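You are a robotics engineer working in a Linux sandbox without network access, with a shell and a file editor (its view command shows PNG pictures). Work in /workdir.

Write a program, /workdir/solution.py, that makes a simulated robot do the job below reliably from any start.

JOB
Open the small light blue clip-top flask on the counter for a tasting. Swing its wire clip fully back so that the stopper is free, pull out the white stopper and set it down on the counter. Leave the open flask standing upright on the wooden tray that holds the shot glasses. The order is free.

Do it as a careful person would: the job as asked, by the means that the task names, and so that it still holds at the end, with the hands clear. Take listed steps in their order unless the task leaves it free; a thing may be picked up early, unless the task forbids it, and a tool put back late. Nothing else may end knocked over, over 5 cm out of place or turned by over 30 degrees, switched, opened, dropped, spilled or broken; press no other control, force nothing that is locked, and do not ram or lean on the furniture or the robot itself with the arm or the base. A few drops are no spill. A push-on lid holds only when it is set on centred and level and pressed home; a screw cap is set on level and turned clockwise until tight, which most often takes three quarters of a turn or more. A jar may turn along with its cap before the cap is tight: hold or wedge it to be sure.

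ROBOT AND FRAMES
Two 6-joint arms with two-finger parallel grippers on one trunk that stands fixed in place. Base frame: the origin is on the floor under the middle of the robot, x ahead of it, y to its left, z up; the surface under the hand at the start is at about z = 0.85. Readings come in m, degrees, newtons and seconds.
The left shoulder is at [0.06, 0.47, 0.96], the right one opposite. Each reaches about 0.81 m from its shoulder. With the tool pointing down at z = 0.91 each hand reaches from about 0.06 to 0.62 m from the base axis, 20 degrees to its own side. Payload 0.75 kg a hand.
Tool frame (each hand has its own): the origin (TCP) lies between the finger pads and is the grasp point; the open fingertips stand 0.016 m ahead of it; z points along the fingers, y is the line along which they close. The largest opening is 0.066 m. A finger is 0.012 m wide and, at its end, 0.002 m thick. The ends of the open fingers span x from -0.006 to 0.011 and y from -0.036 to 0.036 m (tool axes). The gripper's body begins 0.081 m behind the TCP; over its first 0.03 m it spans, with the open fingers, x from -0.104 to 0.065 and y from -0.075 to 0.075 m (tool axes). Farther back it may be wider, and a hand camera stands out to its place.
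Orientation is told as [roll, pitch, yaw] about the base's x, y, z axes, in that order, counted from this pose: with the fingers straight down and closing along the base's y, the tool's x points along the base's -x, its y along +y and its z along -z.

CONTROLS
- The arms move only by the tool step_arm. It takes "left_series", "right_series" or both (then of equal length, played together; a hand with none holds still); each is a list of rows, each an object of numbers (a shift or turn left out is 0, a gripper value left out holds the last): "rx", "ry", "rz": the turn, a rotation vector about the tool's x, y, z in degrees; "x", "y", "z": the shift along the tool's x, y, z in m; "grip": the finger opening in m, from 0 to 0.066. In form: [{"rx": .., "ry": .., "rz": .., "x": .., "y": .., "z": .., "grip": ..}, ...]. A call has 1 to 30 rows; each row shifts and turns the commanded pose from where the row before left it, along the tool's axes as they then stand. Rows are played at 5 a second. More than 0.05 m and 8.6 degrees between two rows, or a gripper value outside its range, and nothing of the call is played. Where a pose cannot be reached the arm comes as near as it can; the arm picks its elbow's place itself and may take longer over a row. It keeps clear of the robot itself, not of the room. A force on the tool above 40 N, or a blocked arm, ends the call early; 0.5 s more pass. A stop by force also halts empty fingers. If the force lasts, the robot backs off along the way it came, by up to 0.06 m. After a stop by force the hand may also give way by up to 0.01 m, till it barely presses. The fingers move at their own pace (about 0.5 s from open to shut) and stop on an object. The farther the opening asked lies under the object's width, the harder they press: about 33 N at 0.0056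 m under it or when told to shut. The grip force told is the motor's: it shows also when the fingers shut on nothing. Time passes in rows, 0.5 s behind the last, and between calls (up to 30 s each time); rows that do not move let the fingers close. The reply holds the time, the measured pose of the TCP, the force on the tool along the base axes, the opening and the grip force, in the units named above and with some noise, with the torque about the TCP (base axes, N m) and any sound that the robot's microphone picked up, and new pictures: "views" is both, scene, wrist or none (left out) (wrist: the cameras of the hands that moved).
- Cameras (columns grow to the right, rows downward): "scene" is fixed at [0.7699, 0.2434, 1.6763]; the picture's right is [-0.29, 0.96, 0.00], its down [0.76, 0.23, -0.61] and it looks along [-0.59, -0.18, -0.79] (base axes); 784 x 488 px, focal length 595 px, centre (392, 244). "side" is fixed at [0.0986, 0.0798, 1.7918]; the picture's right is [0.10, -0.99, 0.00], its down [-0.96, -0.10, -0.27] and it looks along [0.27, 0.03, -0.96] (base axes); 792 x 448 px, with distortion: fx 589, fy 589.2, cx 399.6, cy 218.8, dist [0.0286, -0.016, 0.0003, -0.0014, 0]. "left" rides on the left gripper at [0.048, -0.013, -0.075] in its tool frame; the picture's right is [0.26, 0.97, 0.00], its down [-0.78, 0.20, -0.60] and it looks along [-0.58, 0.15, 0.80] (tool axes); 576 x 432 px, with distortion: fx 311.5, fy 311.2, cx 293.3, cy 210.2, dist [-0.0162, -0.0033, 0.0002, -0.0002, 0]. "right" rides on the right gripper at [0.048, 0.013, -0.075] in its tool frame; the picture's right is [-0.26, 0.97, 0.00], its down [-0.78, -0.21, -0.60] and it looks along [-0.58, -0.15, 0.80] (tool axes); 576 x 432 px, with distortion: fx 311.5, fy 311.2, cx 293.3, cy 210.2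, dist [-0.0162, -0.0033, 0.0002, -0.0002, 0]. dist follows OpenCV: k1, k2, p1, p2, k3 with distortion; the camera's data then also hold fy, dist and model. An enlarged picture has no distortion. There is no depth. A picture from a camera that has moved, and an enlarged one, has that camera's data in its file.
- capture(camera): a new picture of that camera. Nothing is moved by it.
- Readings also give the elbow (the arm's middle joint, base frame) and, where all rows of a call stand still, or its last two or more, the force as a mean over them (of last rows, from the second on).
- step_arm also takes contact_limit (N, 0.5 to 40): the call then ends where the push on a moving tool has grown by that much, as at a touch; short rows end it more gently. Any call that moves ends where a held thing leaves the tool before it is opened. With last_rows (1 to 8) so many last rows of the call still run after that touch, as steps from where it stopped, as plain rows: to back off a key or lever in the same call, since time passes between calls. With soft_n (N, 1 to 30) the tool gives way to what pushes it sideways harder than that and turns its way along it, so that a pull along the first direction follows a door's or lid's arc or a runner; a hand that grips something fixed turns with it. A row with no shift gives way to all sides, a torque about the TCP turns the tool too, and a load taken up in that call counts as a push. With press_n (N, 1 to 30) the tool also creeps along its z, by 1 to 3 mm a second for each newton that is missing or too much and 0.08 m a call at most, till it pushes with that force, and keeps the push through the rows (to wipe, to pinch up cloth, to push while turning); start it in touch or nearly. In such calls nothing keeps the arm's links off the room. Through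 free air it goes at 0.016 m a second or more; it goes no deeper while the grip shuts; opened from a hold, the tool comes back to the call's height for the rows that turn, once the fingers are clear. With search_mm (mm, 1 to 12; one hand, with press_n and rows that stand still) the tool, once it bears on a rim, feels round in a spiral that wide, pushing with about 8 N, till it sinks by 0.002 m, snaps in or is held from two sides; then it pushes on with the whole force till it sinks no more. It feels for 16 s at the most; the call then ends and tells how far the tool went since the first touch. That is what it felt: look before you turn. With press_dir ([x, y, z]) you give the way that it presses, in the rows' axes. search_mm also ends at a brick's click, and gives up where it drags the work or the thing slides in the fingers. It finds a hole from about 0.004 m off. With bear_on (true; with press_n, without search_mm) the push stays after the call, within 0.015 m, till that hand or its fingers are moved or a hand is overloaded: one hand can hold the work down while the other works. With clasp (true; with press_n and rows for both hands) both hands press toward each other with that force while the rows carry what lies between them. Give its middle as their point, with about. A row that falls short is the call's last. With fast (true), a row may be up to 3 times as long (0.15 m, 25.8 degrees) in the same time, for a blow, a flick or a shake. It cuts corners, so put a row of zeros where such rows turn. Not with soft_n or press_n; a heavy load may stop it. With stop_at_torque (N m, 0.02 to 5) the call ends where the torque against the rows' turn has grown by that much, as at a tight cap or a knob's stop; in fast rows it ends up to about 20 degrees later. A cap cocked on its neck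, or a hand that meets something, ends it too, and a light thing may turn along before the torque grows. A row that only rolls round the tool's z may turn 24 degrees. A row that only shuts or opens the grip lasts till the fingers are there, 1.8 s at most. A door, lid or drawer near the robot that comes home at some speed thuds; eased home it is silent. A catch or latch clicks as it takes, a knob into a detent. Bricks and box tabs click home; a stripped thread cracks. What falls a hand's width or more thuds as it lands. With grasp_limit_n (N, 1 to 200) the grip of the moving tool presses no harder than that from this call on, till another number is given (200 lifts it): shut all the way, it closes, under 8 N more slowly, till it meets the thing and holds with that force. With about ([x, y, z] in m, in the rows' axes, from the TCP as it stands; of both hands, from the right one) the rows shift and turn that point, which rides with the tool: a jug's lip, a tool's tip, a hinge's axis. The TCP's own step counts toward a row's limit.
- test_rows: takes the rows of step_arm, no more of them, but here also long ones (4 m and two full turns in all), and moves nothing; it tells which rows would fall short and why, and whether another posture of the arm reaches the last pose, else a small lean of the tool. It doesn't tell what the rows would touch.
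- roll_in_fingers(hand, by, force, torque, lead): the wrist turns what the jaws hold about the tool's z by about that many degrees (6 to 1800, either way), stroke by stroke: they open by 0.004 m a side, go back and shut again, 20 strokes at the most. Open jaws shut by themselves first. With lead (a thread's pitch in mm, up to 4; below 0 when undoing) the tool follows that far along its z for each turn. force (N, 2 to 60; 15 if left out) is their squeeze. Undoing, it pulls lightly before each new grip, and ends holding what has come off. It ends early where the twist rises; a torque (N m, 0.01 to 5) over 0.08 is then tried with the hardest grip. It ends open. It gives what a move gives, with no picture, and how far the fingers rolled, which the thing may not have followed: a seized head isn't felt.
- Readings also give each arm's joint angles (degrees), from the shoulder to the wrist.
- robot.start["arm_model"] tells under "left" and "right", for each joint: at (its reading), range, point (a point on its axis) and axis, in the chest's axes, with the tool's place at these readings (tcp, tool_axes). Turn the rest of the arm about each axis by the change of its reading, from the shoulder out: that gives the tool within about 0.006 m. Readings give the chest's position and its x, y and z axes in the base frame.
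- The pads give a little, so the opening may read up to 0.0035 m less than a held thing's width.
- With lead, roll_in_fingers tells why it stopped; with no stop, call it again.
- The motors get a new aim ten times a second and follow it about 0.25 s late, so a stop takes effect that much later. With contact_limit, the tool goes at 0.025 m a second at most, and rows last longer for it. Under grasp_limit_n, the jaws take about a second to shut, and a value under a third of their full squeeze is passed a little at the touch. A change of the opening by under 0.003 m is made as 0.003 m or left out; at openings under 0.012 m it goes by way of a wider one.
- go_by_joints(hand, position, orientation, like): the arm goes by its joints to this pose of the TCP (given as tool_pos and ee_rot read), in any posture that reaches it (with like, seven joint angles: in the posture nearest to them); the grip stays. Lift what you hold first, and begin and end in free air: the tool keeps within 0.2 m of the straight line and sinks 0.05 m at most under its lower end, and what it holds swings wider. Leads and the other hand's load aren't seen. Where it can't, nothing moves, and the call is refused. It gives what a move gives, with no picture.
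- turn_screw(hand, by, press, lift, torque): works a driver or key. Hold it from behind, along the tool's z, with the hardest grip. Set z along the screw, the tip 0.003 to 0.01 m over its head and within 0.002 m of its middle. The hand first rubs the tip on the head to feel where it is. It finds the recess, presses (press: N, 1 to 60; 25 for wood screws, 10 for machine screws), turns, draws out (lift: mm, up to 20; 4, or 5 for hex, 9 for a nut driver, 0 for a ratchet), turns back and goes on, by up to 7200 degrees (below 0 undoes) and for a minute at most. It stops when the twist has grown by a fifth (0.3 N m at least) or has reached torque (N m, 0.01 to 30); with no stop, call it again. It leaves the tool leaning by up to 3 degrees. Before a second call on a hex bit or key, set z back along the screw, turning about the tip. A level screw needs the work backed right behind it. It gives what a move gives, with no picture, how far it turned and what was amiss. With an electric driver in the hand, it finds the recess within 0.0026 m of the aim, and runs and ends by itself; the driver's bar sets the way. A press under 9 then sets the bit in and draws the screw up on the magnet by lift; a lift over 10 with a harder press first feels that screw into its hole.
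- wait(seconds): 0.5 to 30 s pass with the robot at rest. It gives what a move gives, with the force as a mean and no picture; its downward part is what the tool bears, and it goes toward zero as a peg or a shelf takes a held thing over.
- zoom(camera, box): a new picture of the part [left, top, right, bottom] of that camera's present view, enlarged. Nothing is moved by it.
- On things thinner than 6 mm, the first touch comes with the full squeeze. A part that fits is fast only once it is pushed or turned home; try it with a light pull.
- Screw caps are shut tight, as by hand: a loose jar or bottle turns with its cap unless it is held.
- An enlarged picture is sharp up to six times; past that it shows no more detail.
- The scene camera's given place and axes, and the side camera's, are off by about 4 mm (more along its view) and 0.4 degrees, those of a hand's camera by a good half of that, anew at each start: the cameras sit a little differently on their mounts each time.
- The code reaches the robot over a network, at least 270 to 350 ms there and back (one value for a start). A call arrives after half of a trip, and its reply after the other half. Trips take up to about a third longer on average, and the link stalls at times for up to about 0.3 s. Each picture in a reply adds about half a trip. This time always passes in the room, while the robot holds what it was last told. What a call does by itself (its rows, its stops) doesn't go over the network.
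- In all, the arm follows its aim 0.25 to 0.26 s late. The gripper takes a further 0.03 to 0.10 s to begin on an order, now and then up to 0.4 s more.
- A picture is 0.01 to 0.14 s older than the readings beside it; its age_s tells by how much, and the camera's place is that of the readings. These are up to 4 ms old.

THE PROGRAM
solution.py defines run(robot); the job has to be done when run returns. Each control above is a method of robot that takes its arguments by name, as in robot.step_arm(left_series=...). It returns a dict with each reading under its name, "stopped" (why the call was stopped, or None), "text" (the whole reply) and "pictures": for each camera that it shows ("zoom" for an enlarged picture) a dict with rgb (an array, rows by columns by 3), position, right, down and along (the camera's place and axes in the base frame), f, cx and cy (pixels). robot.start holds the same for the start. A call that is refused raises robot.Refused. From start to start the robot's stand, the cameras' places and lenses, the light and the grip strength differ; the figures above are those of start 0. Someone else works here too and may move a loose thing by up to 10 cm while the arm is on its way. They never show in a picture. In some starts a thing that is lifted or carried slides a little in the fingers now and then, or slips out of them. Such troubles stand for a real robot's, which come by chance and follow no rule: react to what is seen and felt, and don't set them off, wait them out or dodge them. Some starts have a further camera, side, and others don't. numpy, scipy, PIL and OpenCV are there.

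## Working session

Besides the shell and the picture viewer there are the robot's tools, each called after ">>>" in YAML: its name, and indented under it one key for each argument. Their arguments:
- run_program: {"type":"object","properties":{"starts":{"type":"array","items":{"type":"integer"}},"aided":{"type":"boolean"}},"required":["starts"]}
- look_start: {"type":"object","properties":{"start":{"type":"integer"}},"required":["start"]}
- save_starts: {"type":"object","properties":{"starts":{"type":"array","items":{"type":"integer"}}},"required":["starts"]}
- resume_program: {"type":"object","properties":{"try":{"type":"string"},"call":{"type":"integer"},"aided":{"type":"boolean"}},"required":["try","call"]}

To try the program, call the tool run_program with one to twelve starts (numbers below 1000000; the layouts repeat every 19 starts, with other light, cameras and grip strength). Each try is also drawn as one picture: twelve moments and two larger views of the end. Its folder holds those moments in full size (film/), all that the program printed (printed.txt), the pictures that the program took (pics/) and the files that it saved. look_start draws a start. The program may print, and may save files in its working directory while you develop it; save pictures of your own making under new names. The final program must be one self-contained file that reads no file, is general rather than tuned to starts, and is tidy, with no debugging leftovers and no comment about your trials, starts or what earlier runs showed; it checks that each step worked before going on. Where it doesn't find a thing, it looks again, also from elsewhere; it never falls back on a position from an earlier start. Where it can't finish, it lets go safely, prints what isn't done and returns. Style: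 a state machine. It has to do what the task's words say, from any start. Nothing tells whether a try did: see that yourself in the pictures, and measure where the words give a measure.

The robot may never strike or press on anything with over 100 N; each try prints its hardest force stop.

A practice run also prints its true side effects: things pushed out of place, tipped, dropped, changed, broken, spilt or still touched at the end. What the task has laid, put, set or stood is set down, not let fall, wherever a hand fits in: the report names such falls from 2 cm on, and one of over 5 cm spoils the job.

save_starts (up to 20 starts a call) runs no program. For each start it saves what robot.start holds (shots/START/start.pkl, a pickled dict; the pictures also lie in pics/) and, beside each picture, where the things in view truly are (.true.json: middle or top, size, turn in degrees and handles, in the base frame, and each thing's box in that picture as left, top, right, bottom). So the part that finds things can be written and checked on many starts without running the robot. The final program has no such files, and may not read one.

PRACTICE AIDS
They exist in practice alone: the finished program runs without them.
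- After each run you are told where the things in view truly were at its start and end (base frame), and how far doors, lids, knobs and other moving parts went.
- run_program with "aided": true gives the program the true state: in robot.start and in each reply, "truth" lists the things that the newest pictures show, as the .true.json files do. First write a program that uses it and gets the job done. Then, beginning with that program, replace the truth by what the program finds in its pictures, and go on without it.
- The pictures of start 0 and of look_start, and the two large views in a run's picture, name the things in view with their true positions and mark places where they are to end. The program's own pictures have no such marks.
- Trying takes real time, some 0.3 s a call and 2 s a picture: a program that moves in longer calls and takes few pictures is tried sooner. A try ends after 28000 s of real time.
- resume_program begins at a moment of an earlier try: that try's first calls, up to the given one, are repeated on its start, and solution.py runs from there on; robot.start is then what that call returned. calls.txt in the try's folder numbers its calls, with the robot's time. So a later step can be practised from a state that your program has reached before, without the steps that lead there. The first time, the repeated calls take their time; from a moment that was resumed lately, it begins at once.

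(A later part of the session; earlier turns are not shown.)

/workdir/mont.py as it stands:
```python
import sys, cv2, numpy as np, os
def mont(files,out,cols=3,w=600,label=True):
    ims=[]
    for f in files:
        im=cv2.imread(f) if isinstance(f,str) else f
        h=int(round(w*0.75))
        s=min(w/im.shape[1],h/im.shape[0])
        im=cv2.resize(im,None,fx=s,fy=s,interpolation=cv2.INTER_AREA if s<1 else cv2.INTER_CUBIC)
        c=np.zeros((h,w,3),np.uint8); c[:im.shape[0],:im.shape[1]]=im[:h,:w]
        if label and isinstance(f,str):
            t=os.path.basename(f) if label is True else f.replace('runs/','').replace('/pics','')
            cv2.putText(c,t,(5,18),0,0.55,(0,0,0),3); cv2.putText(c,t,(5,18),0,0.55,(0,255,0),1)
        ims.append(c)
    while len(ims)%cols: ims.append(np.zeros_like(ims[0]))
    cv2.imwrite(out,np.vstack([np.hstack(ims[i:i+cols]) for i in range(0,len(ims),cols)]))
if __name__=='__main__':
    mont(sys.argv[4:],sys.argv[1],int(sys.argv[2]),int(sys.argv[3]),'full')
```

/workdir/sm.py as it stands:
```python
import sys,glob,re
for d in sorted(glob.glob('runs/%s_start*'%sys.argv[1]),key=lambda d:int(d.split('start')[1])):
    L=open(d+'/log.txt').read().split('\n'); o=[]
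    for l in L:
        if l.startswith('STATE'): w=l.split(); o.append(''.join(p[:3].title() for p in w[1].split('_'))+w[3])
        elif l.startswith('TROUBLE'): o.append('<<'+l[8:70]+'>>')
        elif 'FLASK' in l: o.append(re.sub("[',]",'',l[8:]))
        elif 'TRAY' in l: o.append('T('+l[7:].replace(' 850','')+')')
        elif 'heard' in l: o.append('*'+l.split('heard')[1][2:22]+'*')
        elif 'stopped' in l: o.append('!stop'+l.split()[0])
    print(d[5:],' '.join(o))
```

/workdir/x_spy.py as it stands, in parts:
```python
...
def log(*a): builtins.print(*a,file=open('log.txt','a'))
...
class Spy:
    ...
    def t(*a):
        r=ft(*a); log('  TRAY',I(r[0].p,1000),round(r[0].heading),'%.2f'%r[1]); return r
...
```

```bash
cd /workdir && python3 sm.py 031; awk '/STATE carry/{f=1} /STATE approach/&&f{exit} f' runs/031_start25/log.txt | cut -c1-175 | head -30; echo; awk '/STATE carry/{f=1} f' runs/031_start28/log.txt | cut -c1-165
```

```text
031_start25 Sur0 (393 -61 850 180 25 75 43) T(434 198 0 0.32) App6 HolNec14 Pre21 RelCat27 RelCat58 <<release_catch the right camera does not find the flask where i>> Rec64 Sur77 (390 -54 850 -176 48 50 46) T(434 198 0 0.35) App83 HolBod91 Pre101 SwiCli107 <<swing_clip the clip is on its catch>> Rec111 Sur124 (391 -55 850 -176 48 80 45) T(434 198 0 0.34) App130 HolNec138 Pre145 RelCat151 HolBod175 SwiCli191 Car205 T(434 200 0 0.40) PulSto227 *pop* LaySto245 Ins260
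031_start28 Sur0 (491 -14 850 -180 47 79 48) T(530 246 0 0.37) App6 HolNec14 Pre22 RelCat47 HolBod80 SwiCli95 Car107 T(530 246 0 0.39) PulSto128 *pop* LaySto151 Ins169
031_start29 Sur0 (445 -55 850 -178 46 76 45) T(486 200 0 0.30) App6 HolNec15 Pre25 RelCat31 HolBod60 SwiCli76 Car87 T(486 200 0 0.33) PulSto110 *pop* LaySto133 Ins150
STATE carry call 205
206 t312 R17 [390 -271 1092] F[12 3 2] w40.0 g0.0 | f[384 -50 920] y-81 t0 c85.0 s[387 -49 991] 
  SIGHT 387 -52 850
209 t316 L9 [385 -41 1023] F[2 0 -10] w25.9 g25.4 | f[384 -49 998] y-81 t1 c85.0 s[387 -49 1070] 
  look 211 l d [-0.4 0.5 1.4] r [-0.1 -0.4 -0.0] m 67 52 11 clip 85 tool [0.9 -8.8 94.8] h99
212 t318 L2 [386 -41 1024] F[2 -0 -10] w25.9 g25.7 | f[385 -48 999] y-81 t1 c85.0 s[389 -49 1070] 
213 t322 L14 [378 112 1029] F[13 -12 -4] w25.9 g25.0 | f[377 103 1004] y-72 t0 c85.0 s[380 104 1075] 
  TRAY 434 200 850 0 0.40
216 t326 L5 [379 113 992] F[1 -2 6] w25.9 g25.4 | f[378 105 966] y-72 t0 c85.0 s[381 105 1038] 
  look 218 l d [0.1 0.5 -0.8] r [-0.1 0.3 0.0] m 72 49 12 clip 85 tool [0.8 -8.3 95.6] h99
219 t329 L3 [379 111 970] F[2 -1 6] w25.9 g25.7 | f[378 103 945] y-71 t0 c85.0 s[381 103 1017] 
220 t330 L2 [379 111 968] F[1 -2 5] w25.9 g25.2 | f[379 102 942] y-72 t1 c85.0 s[381 103 1014] 
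221 t331 L2 [379 112 964] F[0 -2 5] w25.9 g25.3 | f[378 103 939] y-72 t1 c85.0 s[381 103 1010] 
222 t332 L2 [379 111 962] F[1 -2 6] w25.9 g25.5 | f[378 102 937] y-72 t1 c85.0 s[381 103 1009] 
223 t334 L2 [378 112 958] F[1 -2 5] w25.9 g24.9 | f[378 103 933] y-72 t1 c85.0 s[380 103 1005] 
224 t335 L2 [378 111 956] F[1 -3 6] w25.9 g25.5 | f[378 103 931] y-72 t1 c85.0 s[381 103 1002] 
225 t336 L2 [379 111 954] F[2 -1 7] w25.9 g25.6 | f[378 102 929] y-72 t1 c85.0 s[381 103 1001] 
226 t337 L2 [380 111 954] F[0 0 8] w25.9 g25.3 | f[379 102 929] y-71 t0 c85.0 s[382 102 1001] 
227 t339 L2 [380 111 954] F[2 -2 11] w25.9 g25.4 | f[379 101 929] y-71 t1 c85.0 s[382 102 1001] 
STATE pull_stopper call 227
  SIGHT 383 101 859
230 t341 R2 [390 -271 1092] F[12 3 2] w40.0 g0.1 | f[379 101 929] y-71 t1 c85.0 s[382 102 1001] 
231 t346 R23 [361 36 1060] F[3 2 6] w40.0 g0.1 | f[379 101 929] y-71 t1 c85.0 s[382 102 1001] 
  look 233 r d [-0.6 -3.6 0.4] r [-0.1 3.4 0.2] m 53 81 57 clip 85 tool [41.1 52.6 199.0] h-125
234 t350 R4 [372 64 1031] F[-10 -16 -2] w40.0 g0.1 | f[379 101 929] y-71 t1 c85.0 s[382 102 1001] 
  look 236 r d [1.0 -0.3 0.2] r [0.3 -0.5 0.4] m 55 75 60 clip 84 tool [21.5 27.9 171.0] h-125
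237 t354 R5 [380 92 1012] F[-5 -9 2] w40.0 g0.0 | f[379 101 929] y-71 t1 c85.0 s[382 102 1001] 
  look 239 r d [0.7 0.4 -0.3] r [0.3 0.2 -0.0] m 44 62 61 clip 84 tool [5.3 3.9 152.7] h-125
240 t358 R2 [382 92 1013] F[-4 -10 1] w18.9 g6.9 | f[379 101 929] y-71 t1 c85.0 s[381 102 1001] 
241 t360 R2 [382 92 1013] F[-3 -9 1] w18.2 g24.5 | f[379 101 929] y-71 t1 c85.0 s[381 102 1001] 

STATE carry call 107
108 t175 R18 [391 -270 1092] F[16 6 5] w40.1 g0.1 | f[418 -44 920] y-80 t0 c85.0 s[421 -43 991] 
  SIGHT 419 -48 850
111 t179 L9 [410 -40 1022] F[1 0 -11] w25.7 g30.6 | f[416 -44 1005] y-80 t1 c85.0 s[418 -42 1077] 
  look 113 l d [-0.8 0.4 0.7] r [-0.2 -0.2 -0.1] m 75 44 14 clip 85 tool [1.0 -9.2 95.6] h100
114 t182 L2 [409 -40 1023] F[-13 12 -3] w25.7 g31.1 | f[415 -44 1006] y-81 t1 c85.0 s[418 -43 1077] 
115 t187 L19 [458 158 1026] F[14 -8 -3] w25.7 g30.9 | f[465 158 1005] y-62 t1 c85.0 s[468 160 1077] 
  TRAY 530 246 850 0 0.39
118 t191 L5 [460 159 986] F[2 -0 4] w25.7 g30.4 | f[467 160 963] y-62 t1 c85.0 s[470 161 1035] 
  look 120 l d [-0.2 0.7 -0.5] r [0.0 0.4 0.1] m 78 48 18 clip 85 tool [0.9 -8.3 96.1] h100
121 t194 L3 [460 158 965] F[1 -2 5] w25.7 g30.7 | f[468 159 941] y-62 t1 c85.0 s[470 160 1013] 
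122 t196 L2 [461 158 962] F[0 -1 5] w25.7 g30.3 | f[468 159 939] y-62 t1 c85.0 s[471 159 1010] 
123 t197 L2 [461 157 958] F[-0 -1 5] w25.7 g30.3 | f[468 159 935] y-62 t1 c85.0 s[470 159 1006] 
124 t198 L2 [461 157 956] F[1 -4 5] w25.7 g30.6 | f[468 158 932] y-62 t1 c85.0 s[471 159 1004] 
125 t200 L2 [461 157 953] F[2 -2 4] w25.7 g30.9 | f[468 159 929] y-62 t1 c85.0 s[471 159 1001] 
126 t201 L2 [461 157 953] F[2 -2 6] w25.7 g30.3 | f[468 158 929] y-62 t1 c85.0 s[471 159 1001] 
127 t202 L2 [462 157 953] F[1 -2 9] w25.7 g30.7 | f[469 158 929] y-62 t1 c85.0 s[472 158 1001] 
128 t204 L2 [462 156 953] F[1 -1 9] w25.7 g30.7 | f[469 158 929] y-61 t1 c85.0 s[473 158 1001] 
STATE pull_stopper call 128
  SIGHT 471 154 859
131 t206 R2 [391 -270 1092] F[16 5 4] w40.1 g0.1 | f[469 158 929] y-61 t1 c85.0 s[473 158 1001] 
132 t213 R27 [440 73 1028] F[2 4 6] w40.1 g0.1 | f[469 158 929] y-61 t1 c85.0 s[473 158 1001] 
  look 134 r d [8.6 -3.9 5.8] r [1.1 0.7 0.2] m 76 66 44 clip 85 tool [66.8 55.0 163.8] h-134
135 t216 R4 [464 110 1020] F[-13 -18 2] w40.1 g0.0 | f[469 158 929] y-61 t1 c85.0 s[473 158 1001] 
  look 137 r d [-0.7 1.5 -0.5] r [-0.3 0.2 0.1] m 75 65 45 clip 85 tool [30.7 32.3 156.2] h-134
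138 t221 R5 [475 144 1012] F[-14 -18 5] w40.1 g0.1 | f[469 158 929] y-61 t1 c85.0 s[473 158 1001] 
139 t223 R2 [475 145 1014] F[-3 -2 -7] w40.1 g0.1 | f[469 158 929] y-61 t1 c85.0 s[473 158 1001] 
  look 141 r d [-1.1 0.2 -1.5] r [0.2 0.0 -0.0] m 68 47 44 clip 85 tool [5.1 6.0 151.3] h-134
142 t226 R2 [475 144 1013] F[17 19 -8] w40.1 g0.0 | f[469 158 929] y-61 t1 c85.0 s[473 158 1001] 
  look 144 r d [0.3 -0.2 0.3] r [-0.1 -0.1 0.0] m 70 45 44 clip 85 tool [5.8 5.8 150.4] h-134
145 t230 R2 [475 144 1011] F[12 14 -2] w18.5 g6.9 | f[469 158 929] y-61 t1 c85.0 s[472 158 1001] 
146 t232 R2 [474 143 1011] F[4 5 -0] w17.7 g29.1 | f[469 158 929] y-62 t1 c85.0 s[472 158 1001] 
147 t234 L4 [462 156 954] F[-3 2 2] w25.7 g30.9 R4 [474 144 1012] F[5 6 -2] w17.7 g28.5 | f[469 158 930] y-62 t1 c85.0 s[472 158 1002] 
148 t236 L3 [462 156 955] F[-2 2 7] w25.7 g30.7 R3 [474 144 1013] F[7 10 -9] w17.7 g28.2 | f[469 158 931] y-61 t1 c85.0 s[472 158 1003] 
149 t237 L3 [462 156 954] F[0 -0 6] w25.7 g30.6 R3 [474 143 1012] F[-4 -3 -10] w17.7 g29.5 | f[469 158 930] y-62 t1 c85.0 s[472 158 1002] 
150 t239 L3 [462 156 953] F[3 0 8] w25.8 g30.4 R3 [474 144 1028] F[-0 1 -7] w17.7 g29.0 | f[469 158 929] y-61 t1 c85.0 s[472 159 1018]  heard: pop
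151 t241 L6 [462 157 953] F[0 1 -3] w25.7 g30.4 R6 [474 144 1029] F[4 7 -1] w17.7 g28.8 | f[470 159 929] y-61 t1 c85.0 s[473 159 1019] 
STATE lay_stopper call 151
  SPOT 420 -140 850 wish 420 -141 960
152 t248 R28 [420 -139 902] F[4 0 6] w17.7 g28.4 | f[470 159 929] y-61 t1 c85.0 s[417 -130 888] 
153 t249 R2 [421 -139 900] F[3 1 6] w17.7 g28.3 | f[470 159 929] y-61 t1 c85.0 s[418 -130 886] 
154 t250 R2 [421 -139 897] F[1 1 6] w17.7 g28.4 | f[470 159 929] y-61 t1 c85.0 s[418 -129 883] 
155 t252 R2 [421 -139 894] F[3 0 6] w17.7 g29.4 | f[470 159 929] y-61 t1 c85.0 s[418 -129 881] 
156 t253 R2 [421 -139 891] F[3 3 6] w17.7 g28.6 | f[470 159 929] y-61 t1 c85.0 s[418 -130 878] 
157 t254 R2 [421 -139 888] F[2 3 6] w17.7 g28.6 | f[470 159 929] y-61 t1 c85.0 s[418 -129 874] 
158 t256 R2 [421 -139 885] F[3 2 6] w17.7 g29.1 | f[470 159 929] y-61 t1 c85.0 s[418 -129 871] 
159 t257 R2 [422 -139 882] F[3 2 6] w17.7 g29.0 | f[470 159 929] y-61 t1 c85.0 s[418 -129 868] 
160 t259 R2 [421 -139 879] F[2 2 6] w17.7 g28.9 | f[470 159 929] y-61 t1 c85.0 s[417 -129 866] 
161 t260 R2 [422 -139 876] F[2 4 6] w17.7 g28.9 | f[470 159 929] y-61 t1 c85.0 s[418 -129 863] 
162 t261 R2 [421 -139 873] F[2 2 6] w17.7 g29.3 | f[470 159 929] y-61 t1 c85.0 s[417 -129 859] 
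163 t262 R2 [422 -138 872] F[1 0 8] w17.7 g28.7 | f[470 159 929] y-61 t1 c85.0 s[418 -128 859] 
164 t264 R2 [422 -138 872] F[0 0 11] w17.7 g29.2 | f[470 159 929] y-61 t1 c85.0 s[418 -128 859] 
165 t265 R2 [423 -137 872] F[-0 -1 13] w17.7 g28.8 | f[470 159 929] y-61 t1 c85.0 s[419 -127 859] 
166 t267 R6 [423 -137 872] F[-2 -1 -0] w17.7 g28.7 | f[470 159 929] y-61 t1 c85.0 s[419 -127 859] 
167 t269 R2 [423 -137 872] F[1 -1 -1] w25.7 g0.1 | f[470 159 929] y-61 t1 c85.0 s[418 -131 858] 
168 t270 R2 [424 -137 873] F[1 3 0] w39.6 g0.1 | f[470 159 929] y-61 t1 c85.0 s[418 -131 858] 
169 t275 R19 [388 -271 1089] F[1 2 -9] w39.6 g0.0 | f[470 159 929] y-61 t1 c85.0 s[418 -131 858] 
STATE inspect call 169
170 t276 L2 [462 157 953] F[-0 0 -3] w25.7 g30.6 | f[470 159 929] y-61 t1 c85.0 s[418 -131 858] 
171 t279 L2 [463 157 954] F[-0 -0 -1] w33.7 g0.1 | f[470 160 929] y-60 t0 c84.9 s[418 -131 858] 
172 t280 L2 [462 157 953] F[-5 3 -4] w65.6 g0.1 | f[470 160 929] y-60 t0 c84.9 s[418 -131 858] 
173 t282 L7 [442 190 955] F[12 -8 -5] w65.6 g0.1 | f[470 160 929] y-60 t0 c84.9 s[418 -131 858] 
  look 175 l d [2.0 -0.1 0.2] r [-0.2 0.9 -3.2] m 78 7 55 clip 85 tool [9.6 -47.3 98.4] h104
176 t288 L10 [428 212 1091] F[0 -2 -9] w65.6 g0.1 | f[470 160 929] y-60 t0 c84.9 s[418 -131 858] 
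END trims [-0.1 -0.1 0.0 -0.1 -0.3 0.2 0.4] [-0.2 0.1 0.0 -0.1 -0.2 0.3 0.1]
```

```bash
cd /workdir && cat > seg.sh <<'E'
# seg.sh run_start a b : log between calls, compact
awk -v a=$2 -v b=$3 '/^[0-9]+ t/{n=$1} /^  look/{n=$2} n>=a && n<=b' runs/$1/log.txt | sed -E 's/^([0-9]+) t[0-9]+ /\1 /; s/ g0\.[0-9]//g' | cut -c1-${4:-160}
E
sh seg.sh 031_start25 27 65; echo;  sh seg.sh 029_start22 32 68
```

```text
  look 27 r d [2.6 7.2 2.0] r [1.9 2.7 2.4] m 50 72 48 clip 1 tool [7.4 101.1 178.7] h-95
STATE release_catch call 27
28 R5 [369 -100 1026] F[-11 -10 -2] w57.9 | f[387 -61 920] y-90 t1 c-0.0 s[391 -62 992] 
  look 30 r d [-1.7 -4.3 -1.1] r [-0.3 0.2 0.7] m 39 66 47 clip 1 tool [23.6 38.0 174.9] h-91
31 R4 [368 -72 1025] F[-12 -11 -4] w57.9 | f[387 -61 920] y-90 t1 c-0.0 s[391 -62 992] 
  look 33 r d [-0.3 0.9 -1.1] r [0.2 -0.1 -0.3] m 15 68 49 clip 1 tool [24.2 11.6 174.6] h-90
34 R2 [369 -72 1023] F[2 2 5] w57.9 | f[387 -61 920] y-90 t1 c-0.0 s[391 -62 992] 
35 R2 [368 -72 1020] F[1 -1 5] w57.9 | f[387 -61 920] y-90 t1 c-0.0 s[391 -62 992] 
36 R2 [368 -71 1018] F[2 1 7] w57.9 | f[387 -61 920] y-90 t1 c-0.0 s[391 -62 992] 
37 R2 [369 -70 1018] F[5 3 10] w57.9 | f[387 -61 920] y-90 t1 c-0.0 s[390 -61 992] 
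38 R2 [370 -70 1018] F[6 4 12] w57.9 | f[387 -61 920] y-90 t1 c-0.0 s[390 -61 992] 
39 L6 [394 -76 966] F[-10 6 -0] w14.4 g23.4 R6 [365 -66 1018] F[3 2 0] w58.6 g1.0 | f[387 -61 920] y-89 t1 c0.0 s[392 -61 992] 
40 L3 [394 -76 966] F[-11 6 1] w14.4 g23.8 R3 [365 -66 1018] F[0 -3 -2] w58.9 g2.9 | f[387 -60 920] y-89 t1 c0.1 s[392 -60 992] 
41 L3 [394 -76 966] F[-12 1 1] w14.4 g23.1 R3 [364 -66 1018] F[-0 -5 -4] w59.5 g3.7 | f[388 -60 920] y-89 t0 c0.1 s[391 -60 991] 
42 L3 [394 -76 966] F[-16 1 3] w14.4 g23.8 R3 [364 -66 1018] F[6 -4 -1] w59.8 g4.9 | f[388 -60 920] y-89 t0 c0.1 s[392 -60 991] 
43 L3 [397 -75 967] F[-10 -7 3] w14.4 g23.4 R3 [364 -66 1018] F[6 -3 -3] w60.2 g5.7 | f[393 -59 920] y-88 t3 c0.2 s[392 -59 992] 
44 L3 [397 -75 967] F[-13 -8 1] w14.4 g23.7 R3 [364 -65 1018] F[18 2 2] w60.5 g6.3 | f[393 -59 920] y-88 t3 c0.2 s[393 -59 992] 
45 L3 [398 -75 967] F[-17 -6 1] w14.4 g23.8 R3 [363 -65 1018] F[15 -0 0] w61.4 g8.1 | f[395 -59 920] y-88 t5 c0.3 s[393 -59 992] 
46 L3 [398 -75 967] F[-21 -2 2] w14.4 g24.4 R3 [363 -65 1018] F[22 2 1] w61.4 g8.6 | f[395 -59 920] y-88 t5 c0.3 s[393 -59 992] 
47 L3 [398 -74 967] F[-27 0 1] w14.4 g24.1 R3 [363 -65 1018] F[18 -1 -2] w61.8 g9.0 | f[395 -58 920] y-87 t5 c0.3 s[393 -59 992] 
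48 L3 [398 -74 967] F[-26 -2 1] w14.4 g24.2 R3 [363 -65 1018] F[22 -1 1] w61.8 g9.8 | f[395 -58 920] y-87 t5 c0.4 s[393 -59 992] 
49 L3 [403 -72 967] F[-25 -4 3] w14.4 g23.6 R3 [358 -63 1018] F[18 -4 -1] w62.1 g10.9 | f[398 -56 920] y-86 t3 c17.3 s[399 -56 992] 
50 L15 [405 -71 967] F[7 -7 -0] w14.1 g22.9 R15 [356 -62 1020] F[-8 -4 -5] w58.2 | f[402 -55 920] y-86 t4 c15.2 s[400 -55 992] 
51 R6 [393 -115 1038] F[13 10 -1] w58.2 | f[402 -55 920] y-86 t4 c15.2 s[400 -55 992] 
  look 53 l d [-2.2 2.4 -0.4] r [-3.0 -3.4 0.3] m 77 14 25 clip 1 tool [-3.9 15.5 115.2] h100
54 L5 [394 -77 973] F[16 -17 0] w11.8 g25.7 | f[386 -54 921] y-86 t2 c6.0 s[392 -56 992] 
55 L2 [394 -77 973] F[-7 8 6] w11.8 g26.0 | f[386 -54 921] y-86 t2 c6.0 s[391 -56 992] 
56 L2 [394 -78 973] F[3 -1 8] w11.8 g26.2 | f[386 -55 921] y-86 t3 c6.0 s[391 -57 992] 
  look 58 r d [-0.1 0.0 4.7] r [-0.3 1.5 5.2] m 45 33 45 clip 6 tool [5.0 53.8 185.1] h-97
STATE release_catch call 58
59 R3 [372 -103 1028] F[-4 -2 2] w58.2 | f[386 -55 921] y-86 t3 c5.9 s[391 -57 992] 
  look 61 r d [-0.3 0.6 -1.6] r [0.5 -0.5 -0.3] m 53 34 45 clip 6 tool [23.7 41.2 174.7] h-89
62 R5 [369 -72 1028] F[-12 -11 -3] w58.2 | f[386 -55 921] y-86 t3 c5.9 s[391 -57 992] 
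  look 64 r d [0.0 0.0 0.0] r [0.0 0.0 0.0] m 53 34 45 clip 6 tool [24.6 9.9 174.3] h-89
TROUBLE release_catch the right camera does not find the flask where it was
STATE recover call 64
65 L6 [393 -78 973] F[0 -1 0] w11.8 g26.1 R6 [370 -72 1029] F[1 2 -1] w58.2 | f[386 -55 921] y-86 t3 c5.9 s[391 -57 992] 

  look 33 r d [3.6 1.7 8.1] r [-0.7 0.2 0.9] m 53 57 46 clip 2 tool [30.7 41.0 165.1] h-91
34 R5 [353 -70 1016] F[-11 -12 -3] w58.0 | f[386 -61 920] y-90 t1 c0.0 s[389 -62 992] 
  look 36 r d [4.5 0.3 2.0] r [-0.0 0.2 0.1] m 37 48 44 clip 2 tool [29.0 9.6 171.5] h-91
37 R2 [357 -71 1018] F[-13 -9 -5] w58.0 | f[386 -61 920] y-90 t1 c0.0 s[389 -62 992] 
  look 39 r d [0.6 0.1 -0.6] r [-0.2 0.0 0.1] m 31 53 45 clip 2 tool [25.7 10.8 173.1] h-92
40 R2 [358 -71 1015] F[3 0 7] w58.0 | f[386 -61 920] y-90 t1 c0.0 s[389 -62 992] 
41 R2 [357 -71 1012] F[1 3 7] w58.0 | f[386 -61 920] y-90 t1 c0.0 s[389 -62 992] 
42 R2 [357 -71 1010] F[2 1 6] w58.0 | f[386 -61 920] y-90 t1 c0.0 s[389 -62 992] 
43 R2 [358 -70 1009] F[3 2 9] w58.0 | f[386 -61 920] y-90 t0 c0.0 s[390 -61 992] 
44 R2 [359 -69 1009] F[6 3 12] w57.8 | f[387 -60 920] y-90 t0 c-0.0 s[390 -61 991] 
45 R2 [360 -69 1008] F[5 3 15] w57.8 | f[387 -60 920] y-89 t0 c-0.0 s[391 -60 991] 
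46 L6 [395 -75 967] F[-10 4 -1] w14.0 g23.8 R6 [359 -69 1008] F[3 -2 -2] w58.8 g2.4 | f[388 -60 920] y-89 t0 c0.0 s[392 -60 991] 
47 L3 [396 -74 967] F[-11 2 0] w14.0 g23.6 R3 [358 -68 1008] F[7 0 -0] w59.0 g2.2 | f[389 -60 920] y-89 t0 c0.1 s[393 -59 992] 
48 L3 [397 -74 967] F[-9 -3 2] w14.0 g23.4 R3 [357 -68 1008] F[5 -2 -1] w59.9 g5.2 | f[390 -59 920] y-89 t1 c0.2 s[393 -59 992] 
49 L3 [397 -74 967] F[-20 3 -1] w14.0 g23.2 R3 [357 -68 1008] F[17 6 4] w59.9 g4.7 | f[390 -59 920] y-89 t1 c0.3 s[393 -59 992] 
50 L3 [398 -73 967] F[-13 -4 2] w14.0 g23.6 R3 [357 -67 1009] F[10 -1 -1] w60.2 g5.9 | f[391 -59 920] y-89 t1 c0.3 s[393 -59 992] 
51 L3 [399 -73 967] F[-18 -0 -0] w14.2 g23.6 R3 [356 -67 1008] F[12 -1 0] w60.5 g6.8 | f[394 -58 920] y-89 t4 c0.4 s[393 -58 992] 
52 L3 [406 -69 967] F[-20 1 -2] w14.2 g23.3 R3 [352 -64 1009] F[12 0 1] w60.8 g7.2 | f[399 -55 920] y-89 t2 c17.9 s[400 -55 992] 
53 L10 [406 -69 968] F[2 -1 -3] w14.0 g23.8 R10 [355 -65 1010] F[4 2 -0] w58.0 | f[401 -55 921] y-89 t2 c16.8 s[401 -55 993] 
54 R6 [388 -112 1039] F[-1 0 -9] w58.0 | f[400 -55 920] y-89 t2 c16.8 s[401 -55 992] 
  look 56 l d [-2.7 2.6 -1.9] r [-2.1 -1.7 0.1] m 79 16 23 clip 2 tool [-4.3 16.7 115.5] h101
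57 L5 [395 -76 976] F[17 -18 -0] w12.0 g25.8 | f[388 -57 920] y-88 t0 c5.9 s[392 -57 992] 
58 L2 [396 -76 976] F[2 2 5] w12.0 g26.1 | f[388 -57 920] y-88 t0 c5.9 s[392 -57 991] 
59 L2 [396 -77 976] F[4 -2 8] w12.0 g26.0 | f[388 -58 920] y-88 t1 c5.9 s[392 -58 992] 
  look 61 r d [0.8 -4.7 -4.0] r [-0.4 0.2 4.2] m 46 28 49 clip 5 tool [1.0 51.9 193.1] h-94
STATE release_catch call 61
62 R4 [366 -108 1018] F[15 11 2] w58.0 | f[388 -58 920] y-88 t1 c5.9 s[392 -58 992] 
  look 64 r d [-2.7 2.8 1.8] r [0.8 -0.1 0.1] m 57 29 44 clip 5 tool [21.6 44.3 172.3] h-90
65 R5 [356 -75 1016] F[-11 -11 -3] w58.0 | f[388 -58 920] y-88 t1 c5.9 s[392 -58 992] 
  look 67 r d [0.0 0.0 0.0] r [0.0 0.0 0.0] m 57 29 44 clip 5 tool [25.8 10.2 174.3] h-89
TROUBLE release_catch the right camera does not find the flask where it was
STATE recover call 67
68 L6 [396 -78 977] F[-2 4 1] w12.0 g25.8 R6 [356 -74 1016] F[-3 -3 -5] w58.0 | f[388 -59 921] y-88 t0 c5.9 s[392 -59 992] 
```

```bash
cd /workdir && python3 mont.py tmp/m.png 4 380 runs/031_start25/look0{33,53,58,64}.png runs/029_start22/look0{39,56,61,67}.png; sh seg.sh 029_start20 93 125 | grep -v "look.* l d"; sh seg.sh 029_start24 79 92;  sh seg.sh 029_start22 156 168
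```

```text
95 L2 [408 -44 947] F[-10 8 2] w26.4 g7.1 | f[406 -53 920] y-88 t0 c14.9 s[410 -52 992] 
96 L2 [408 -44 947] F[-10 8 3] w25.7 g31.8 | f[406 -53 920] y-87 t0 c14.9 s[410 -52 992] 
97 L2 [408 -44 947] F[-2 2 7] w25.7 g31.6 | f[406 -53 920] y-87 t0 c14.9 s[410 -53 992] 
98 L2 [408 -44 947] F[0 0 8] w25.7 g31.3 | f[406 -53 920] y-87 t1 c14.9 s[410 -53 992] 
STATE swing_clip call 98
99 R2 [403 -102 1034] F[8 7 -2] w39.9 | f[406 -53 920] y-87 t1 c14.9 s[410 -53 992] 
100 R4 [407 -78 1012] F[-13 -10 -1] w39.9 | f[406 -53 920] y-87 t1 c14.9 s[410 -53 992] 
  look 102 r d [-0.4 2.8 1.8] r [-2.3 -0.0 0.8] m 45 62 38 clip 17 tool [-0.2 40.4 174.6] h-91
103 R3 [383 -67 1010] F[15 10 1] w39.9 | f[406 -53 920] y-87 t0 c14.9 s[410 -53 992] 
104 R26 [382 -57 1008] F[20 -7 33] w40.9 g3.0 | f[408 -51 921] y-83 t3 c14.9 s[412 -47 992] 
105 R3 [383 -57 1008] F[-6 -7 5] w39.9 | f[408 -51 921] y-83 t3 c14.9 s[413 -47 992] 
106 R2 [384 -57 1008] F[0 -4 8] w39.6 | f[409 -51 921] y-82 t3 c14.9 s[413 -47 992] 
107 R5 [409 -73 1014] F[-14 -9 -4] w39.9 | f[407 -52 920] y-83 t2 c14.9 s[411 -49 992] 
  look 109 r d [0.0 -1.9 2.8] r [-2.7 -1.9 5.1] m 47 68 44 clip 15 tool [0.3 34.2 171.6] h-93
STATE hold_body call 109
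110 L6 [409 -43 947] F[2 -1 -0] w25.7 g31.5 | f[408 -52 921] y-83 t2 c14.9 s[411 -49 992] 
111 L2 [409 -43 947] F[-4 4 -2] w33.7 | f[408 -54 920] y-83 t0 c14.9 s[411 -54 991] 
112 L2 [410 -44 948] F[2 -2 -0] w65.7 | f[408 -55 920] y-83 t0 c14.9 s[411 -54 991] 
115 L2 [409 -40 945] F[13 -13 -7] w65.7 | f[408 -55 920] y-83 t0 c14.9 s[411 -54 991] 
118 L2 [408 -48 943] F[-10 13 2] w65.7 | f[408 -55 920] y-83 t0 c14.9 s[411 -54 991] 
121 L2 [408 -48 942] F[-8 8 2] w30.4 g8.7 | f[408 -55 920] y-83 t0 c14.9 s[412 -54 992] 
122 L2 [409 -50 944] F[-6 6 3] w26.1 g31.9 | f[407 -55 920] y-82 t3 c14.9 s[407 -55 992] 
123 L2 [410 -50 944] F[0 -2 6] w25.7 g32.1 | f[408 -55 920] y-82 t2 c14.9 s[408 -55 992] 
124 L2 [410 -50 944] F[1 -2 8] w25.7 g31.3 | f[408 -55 920] y-82 t2 c14.9 s[409 -55 992] 
STATE swing_clip call 124
125 R2 [409 -73 1014] F[-14 -9 -4] w39.9 | f[408 -55 920] y-82 t2 c14.9 s[409 -55 992] 
79 L2 [431 -60 943] F[2 -2 8] w26.3 g31.8 | f[436 -62 920] y-87 t0 c16.5 s[440 -62 991] 
STATE swing_clip call 79
80 R2 [437 -116 1042] F[5 3 -5] w40.0 | f[436 -62 920] y-87 t0 c16.5 s[440 -62 991] 
81 R3 [446 -96 1033] F[-17 -9 -5] w40.0 | f[436 -62 920] y-87 t0 c16.5 s[440 -62 991] 
  look 83 r d [0.4 3.0 -1.8] r [1.1 1.2 0.9] m 50 69 36 clip 19 tool [1.3 38.5 179.7] h-92
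84 R3 [423 -84 1028] F[17 10 2] w40.0 | f[436 -62 920] y-87 t0 c16.5 s[440 -62 991] 
85 R2 [423 -85 1025] F[-1 -0 4] w40.0 | f[436 -62 920] y-87 t0 c16.5 s[440 -62 991] 
86 R27 [421 -75 1021] F[14 -11 29] w41.0 g2.8 | f[438 -60 921] y-82 t3 c16.5 s[441 -56 992] 
87 R2 [422 -75 1022] F[-3 -5 8] w39.9 | f[438 -60 921] y-82 t3 c16.5 s[442 -56 992] 
88 R2 [423 -75 1022] F[7 0 11] w39.6 | f[439 -59 921] y-82 t3 c16.5 s[443 -55 992] 
89 R5 [446 -94 1031] F[-17 -8 -4] w40.0 | f[438 -60 920] y-82 t2 c16.5 s[441 -57 992] 
  look 91 r d [0.6 -1.0 2.6] r [-4.1 -1.6 5.0] m 51 69 45 clip 17 tool [4.6 37.6 171.8] h-94
STATE hold_body call 91
92 L6 [433 -58 944] F[4 -6 -2] w25.7 g30.1 | f[438 -61 921] y-82 t2 c16.5 s[441 -57 992] 
156 L2 [390 -45 944] F[-1 -0 7] w26.2 g24.9 | f[387 -57 920] y-87 t1 c15.5 s[391 -57 992] 
STATE swing_clip call 156
157 R2 [394 -102 1033] F[-7 -5 -1] w40.0 | f[387 -57 920] y-87 t1 c15.5 s[391 -57 992] 
158 R3 [390 -89 1012] F[2 2 7] w40.0 | f[387 -57 920] y-87 t1 c15.5 s[391 -57 992] 
  look 160 r d [-5.1 6.9 1.8] r [-1.7 -0.5 0.2] m 50 65 41 clip 18 tool [-3.8 43.0 176.2] h-90
161 R3 [362 -79 1005] F[15 11 0] w40.0 | f[387 -57 920] y-87 t0 c15.5 s[391 -57 992] 
162 R26 [360 -69 1003] F[16 -8 36] w41.0 g2.5 | f[388 -55 920] y-83 t2 c15.5 s[392 -53 992] 
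163 R2 [361 -69 1003] F[3 1 9] w39.8 | f[389 -55 920] y-83 t2 c15.5 s[393 -53 992] 
164 R2 [361 -69 1003] F[2 -1 11] w39.7 | f[389 -55 920] y-83 t2 c15.5 s[393 -53 992] 
165 R5 [386 -83 1013] F[-13 -9 -4] w40.0 | f[388 -56 920] y-83 t1 c15.5 s[392 -54 992] 
  look 167 r d [1.3 -3.1 3.0] r [-3.2 -1.8 3.4] m 51 66 49 clip 16 tool [1.9 34.7 172.1] h-93
STATE hold_body call 167
168 L6 [391 -44 943] F[-3 4 -2] w25.8 g24.2 | f[388 -56 920] y-83 t1 c15.5 s[392 -54 992] 
```

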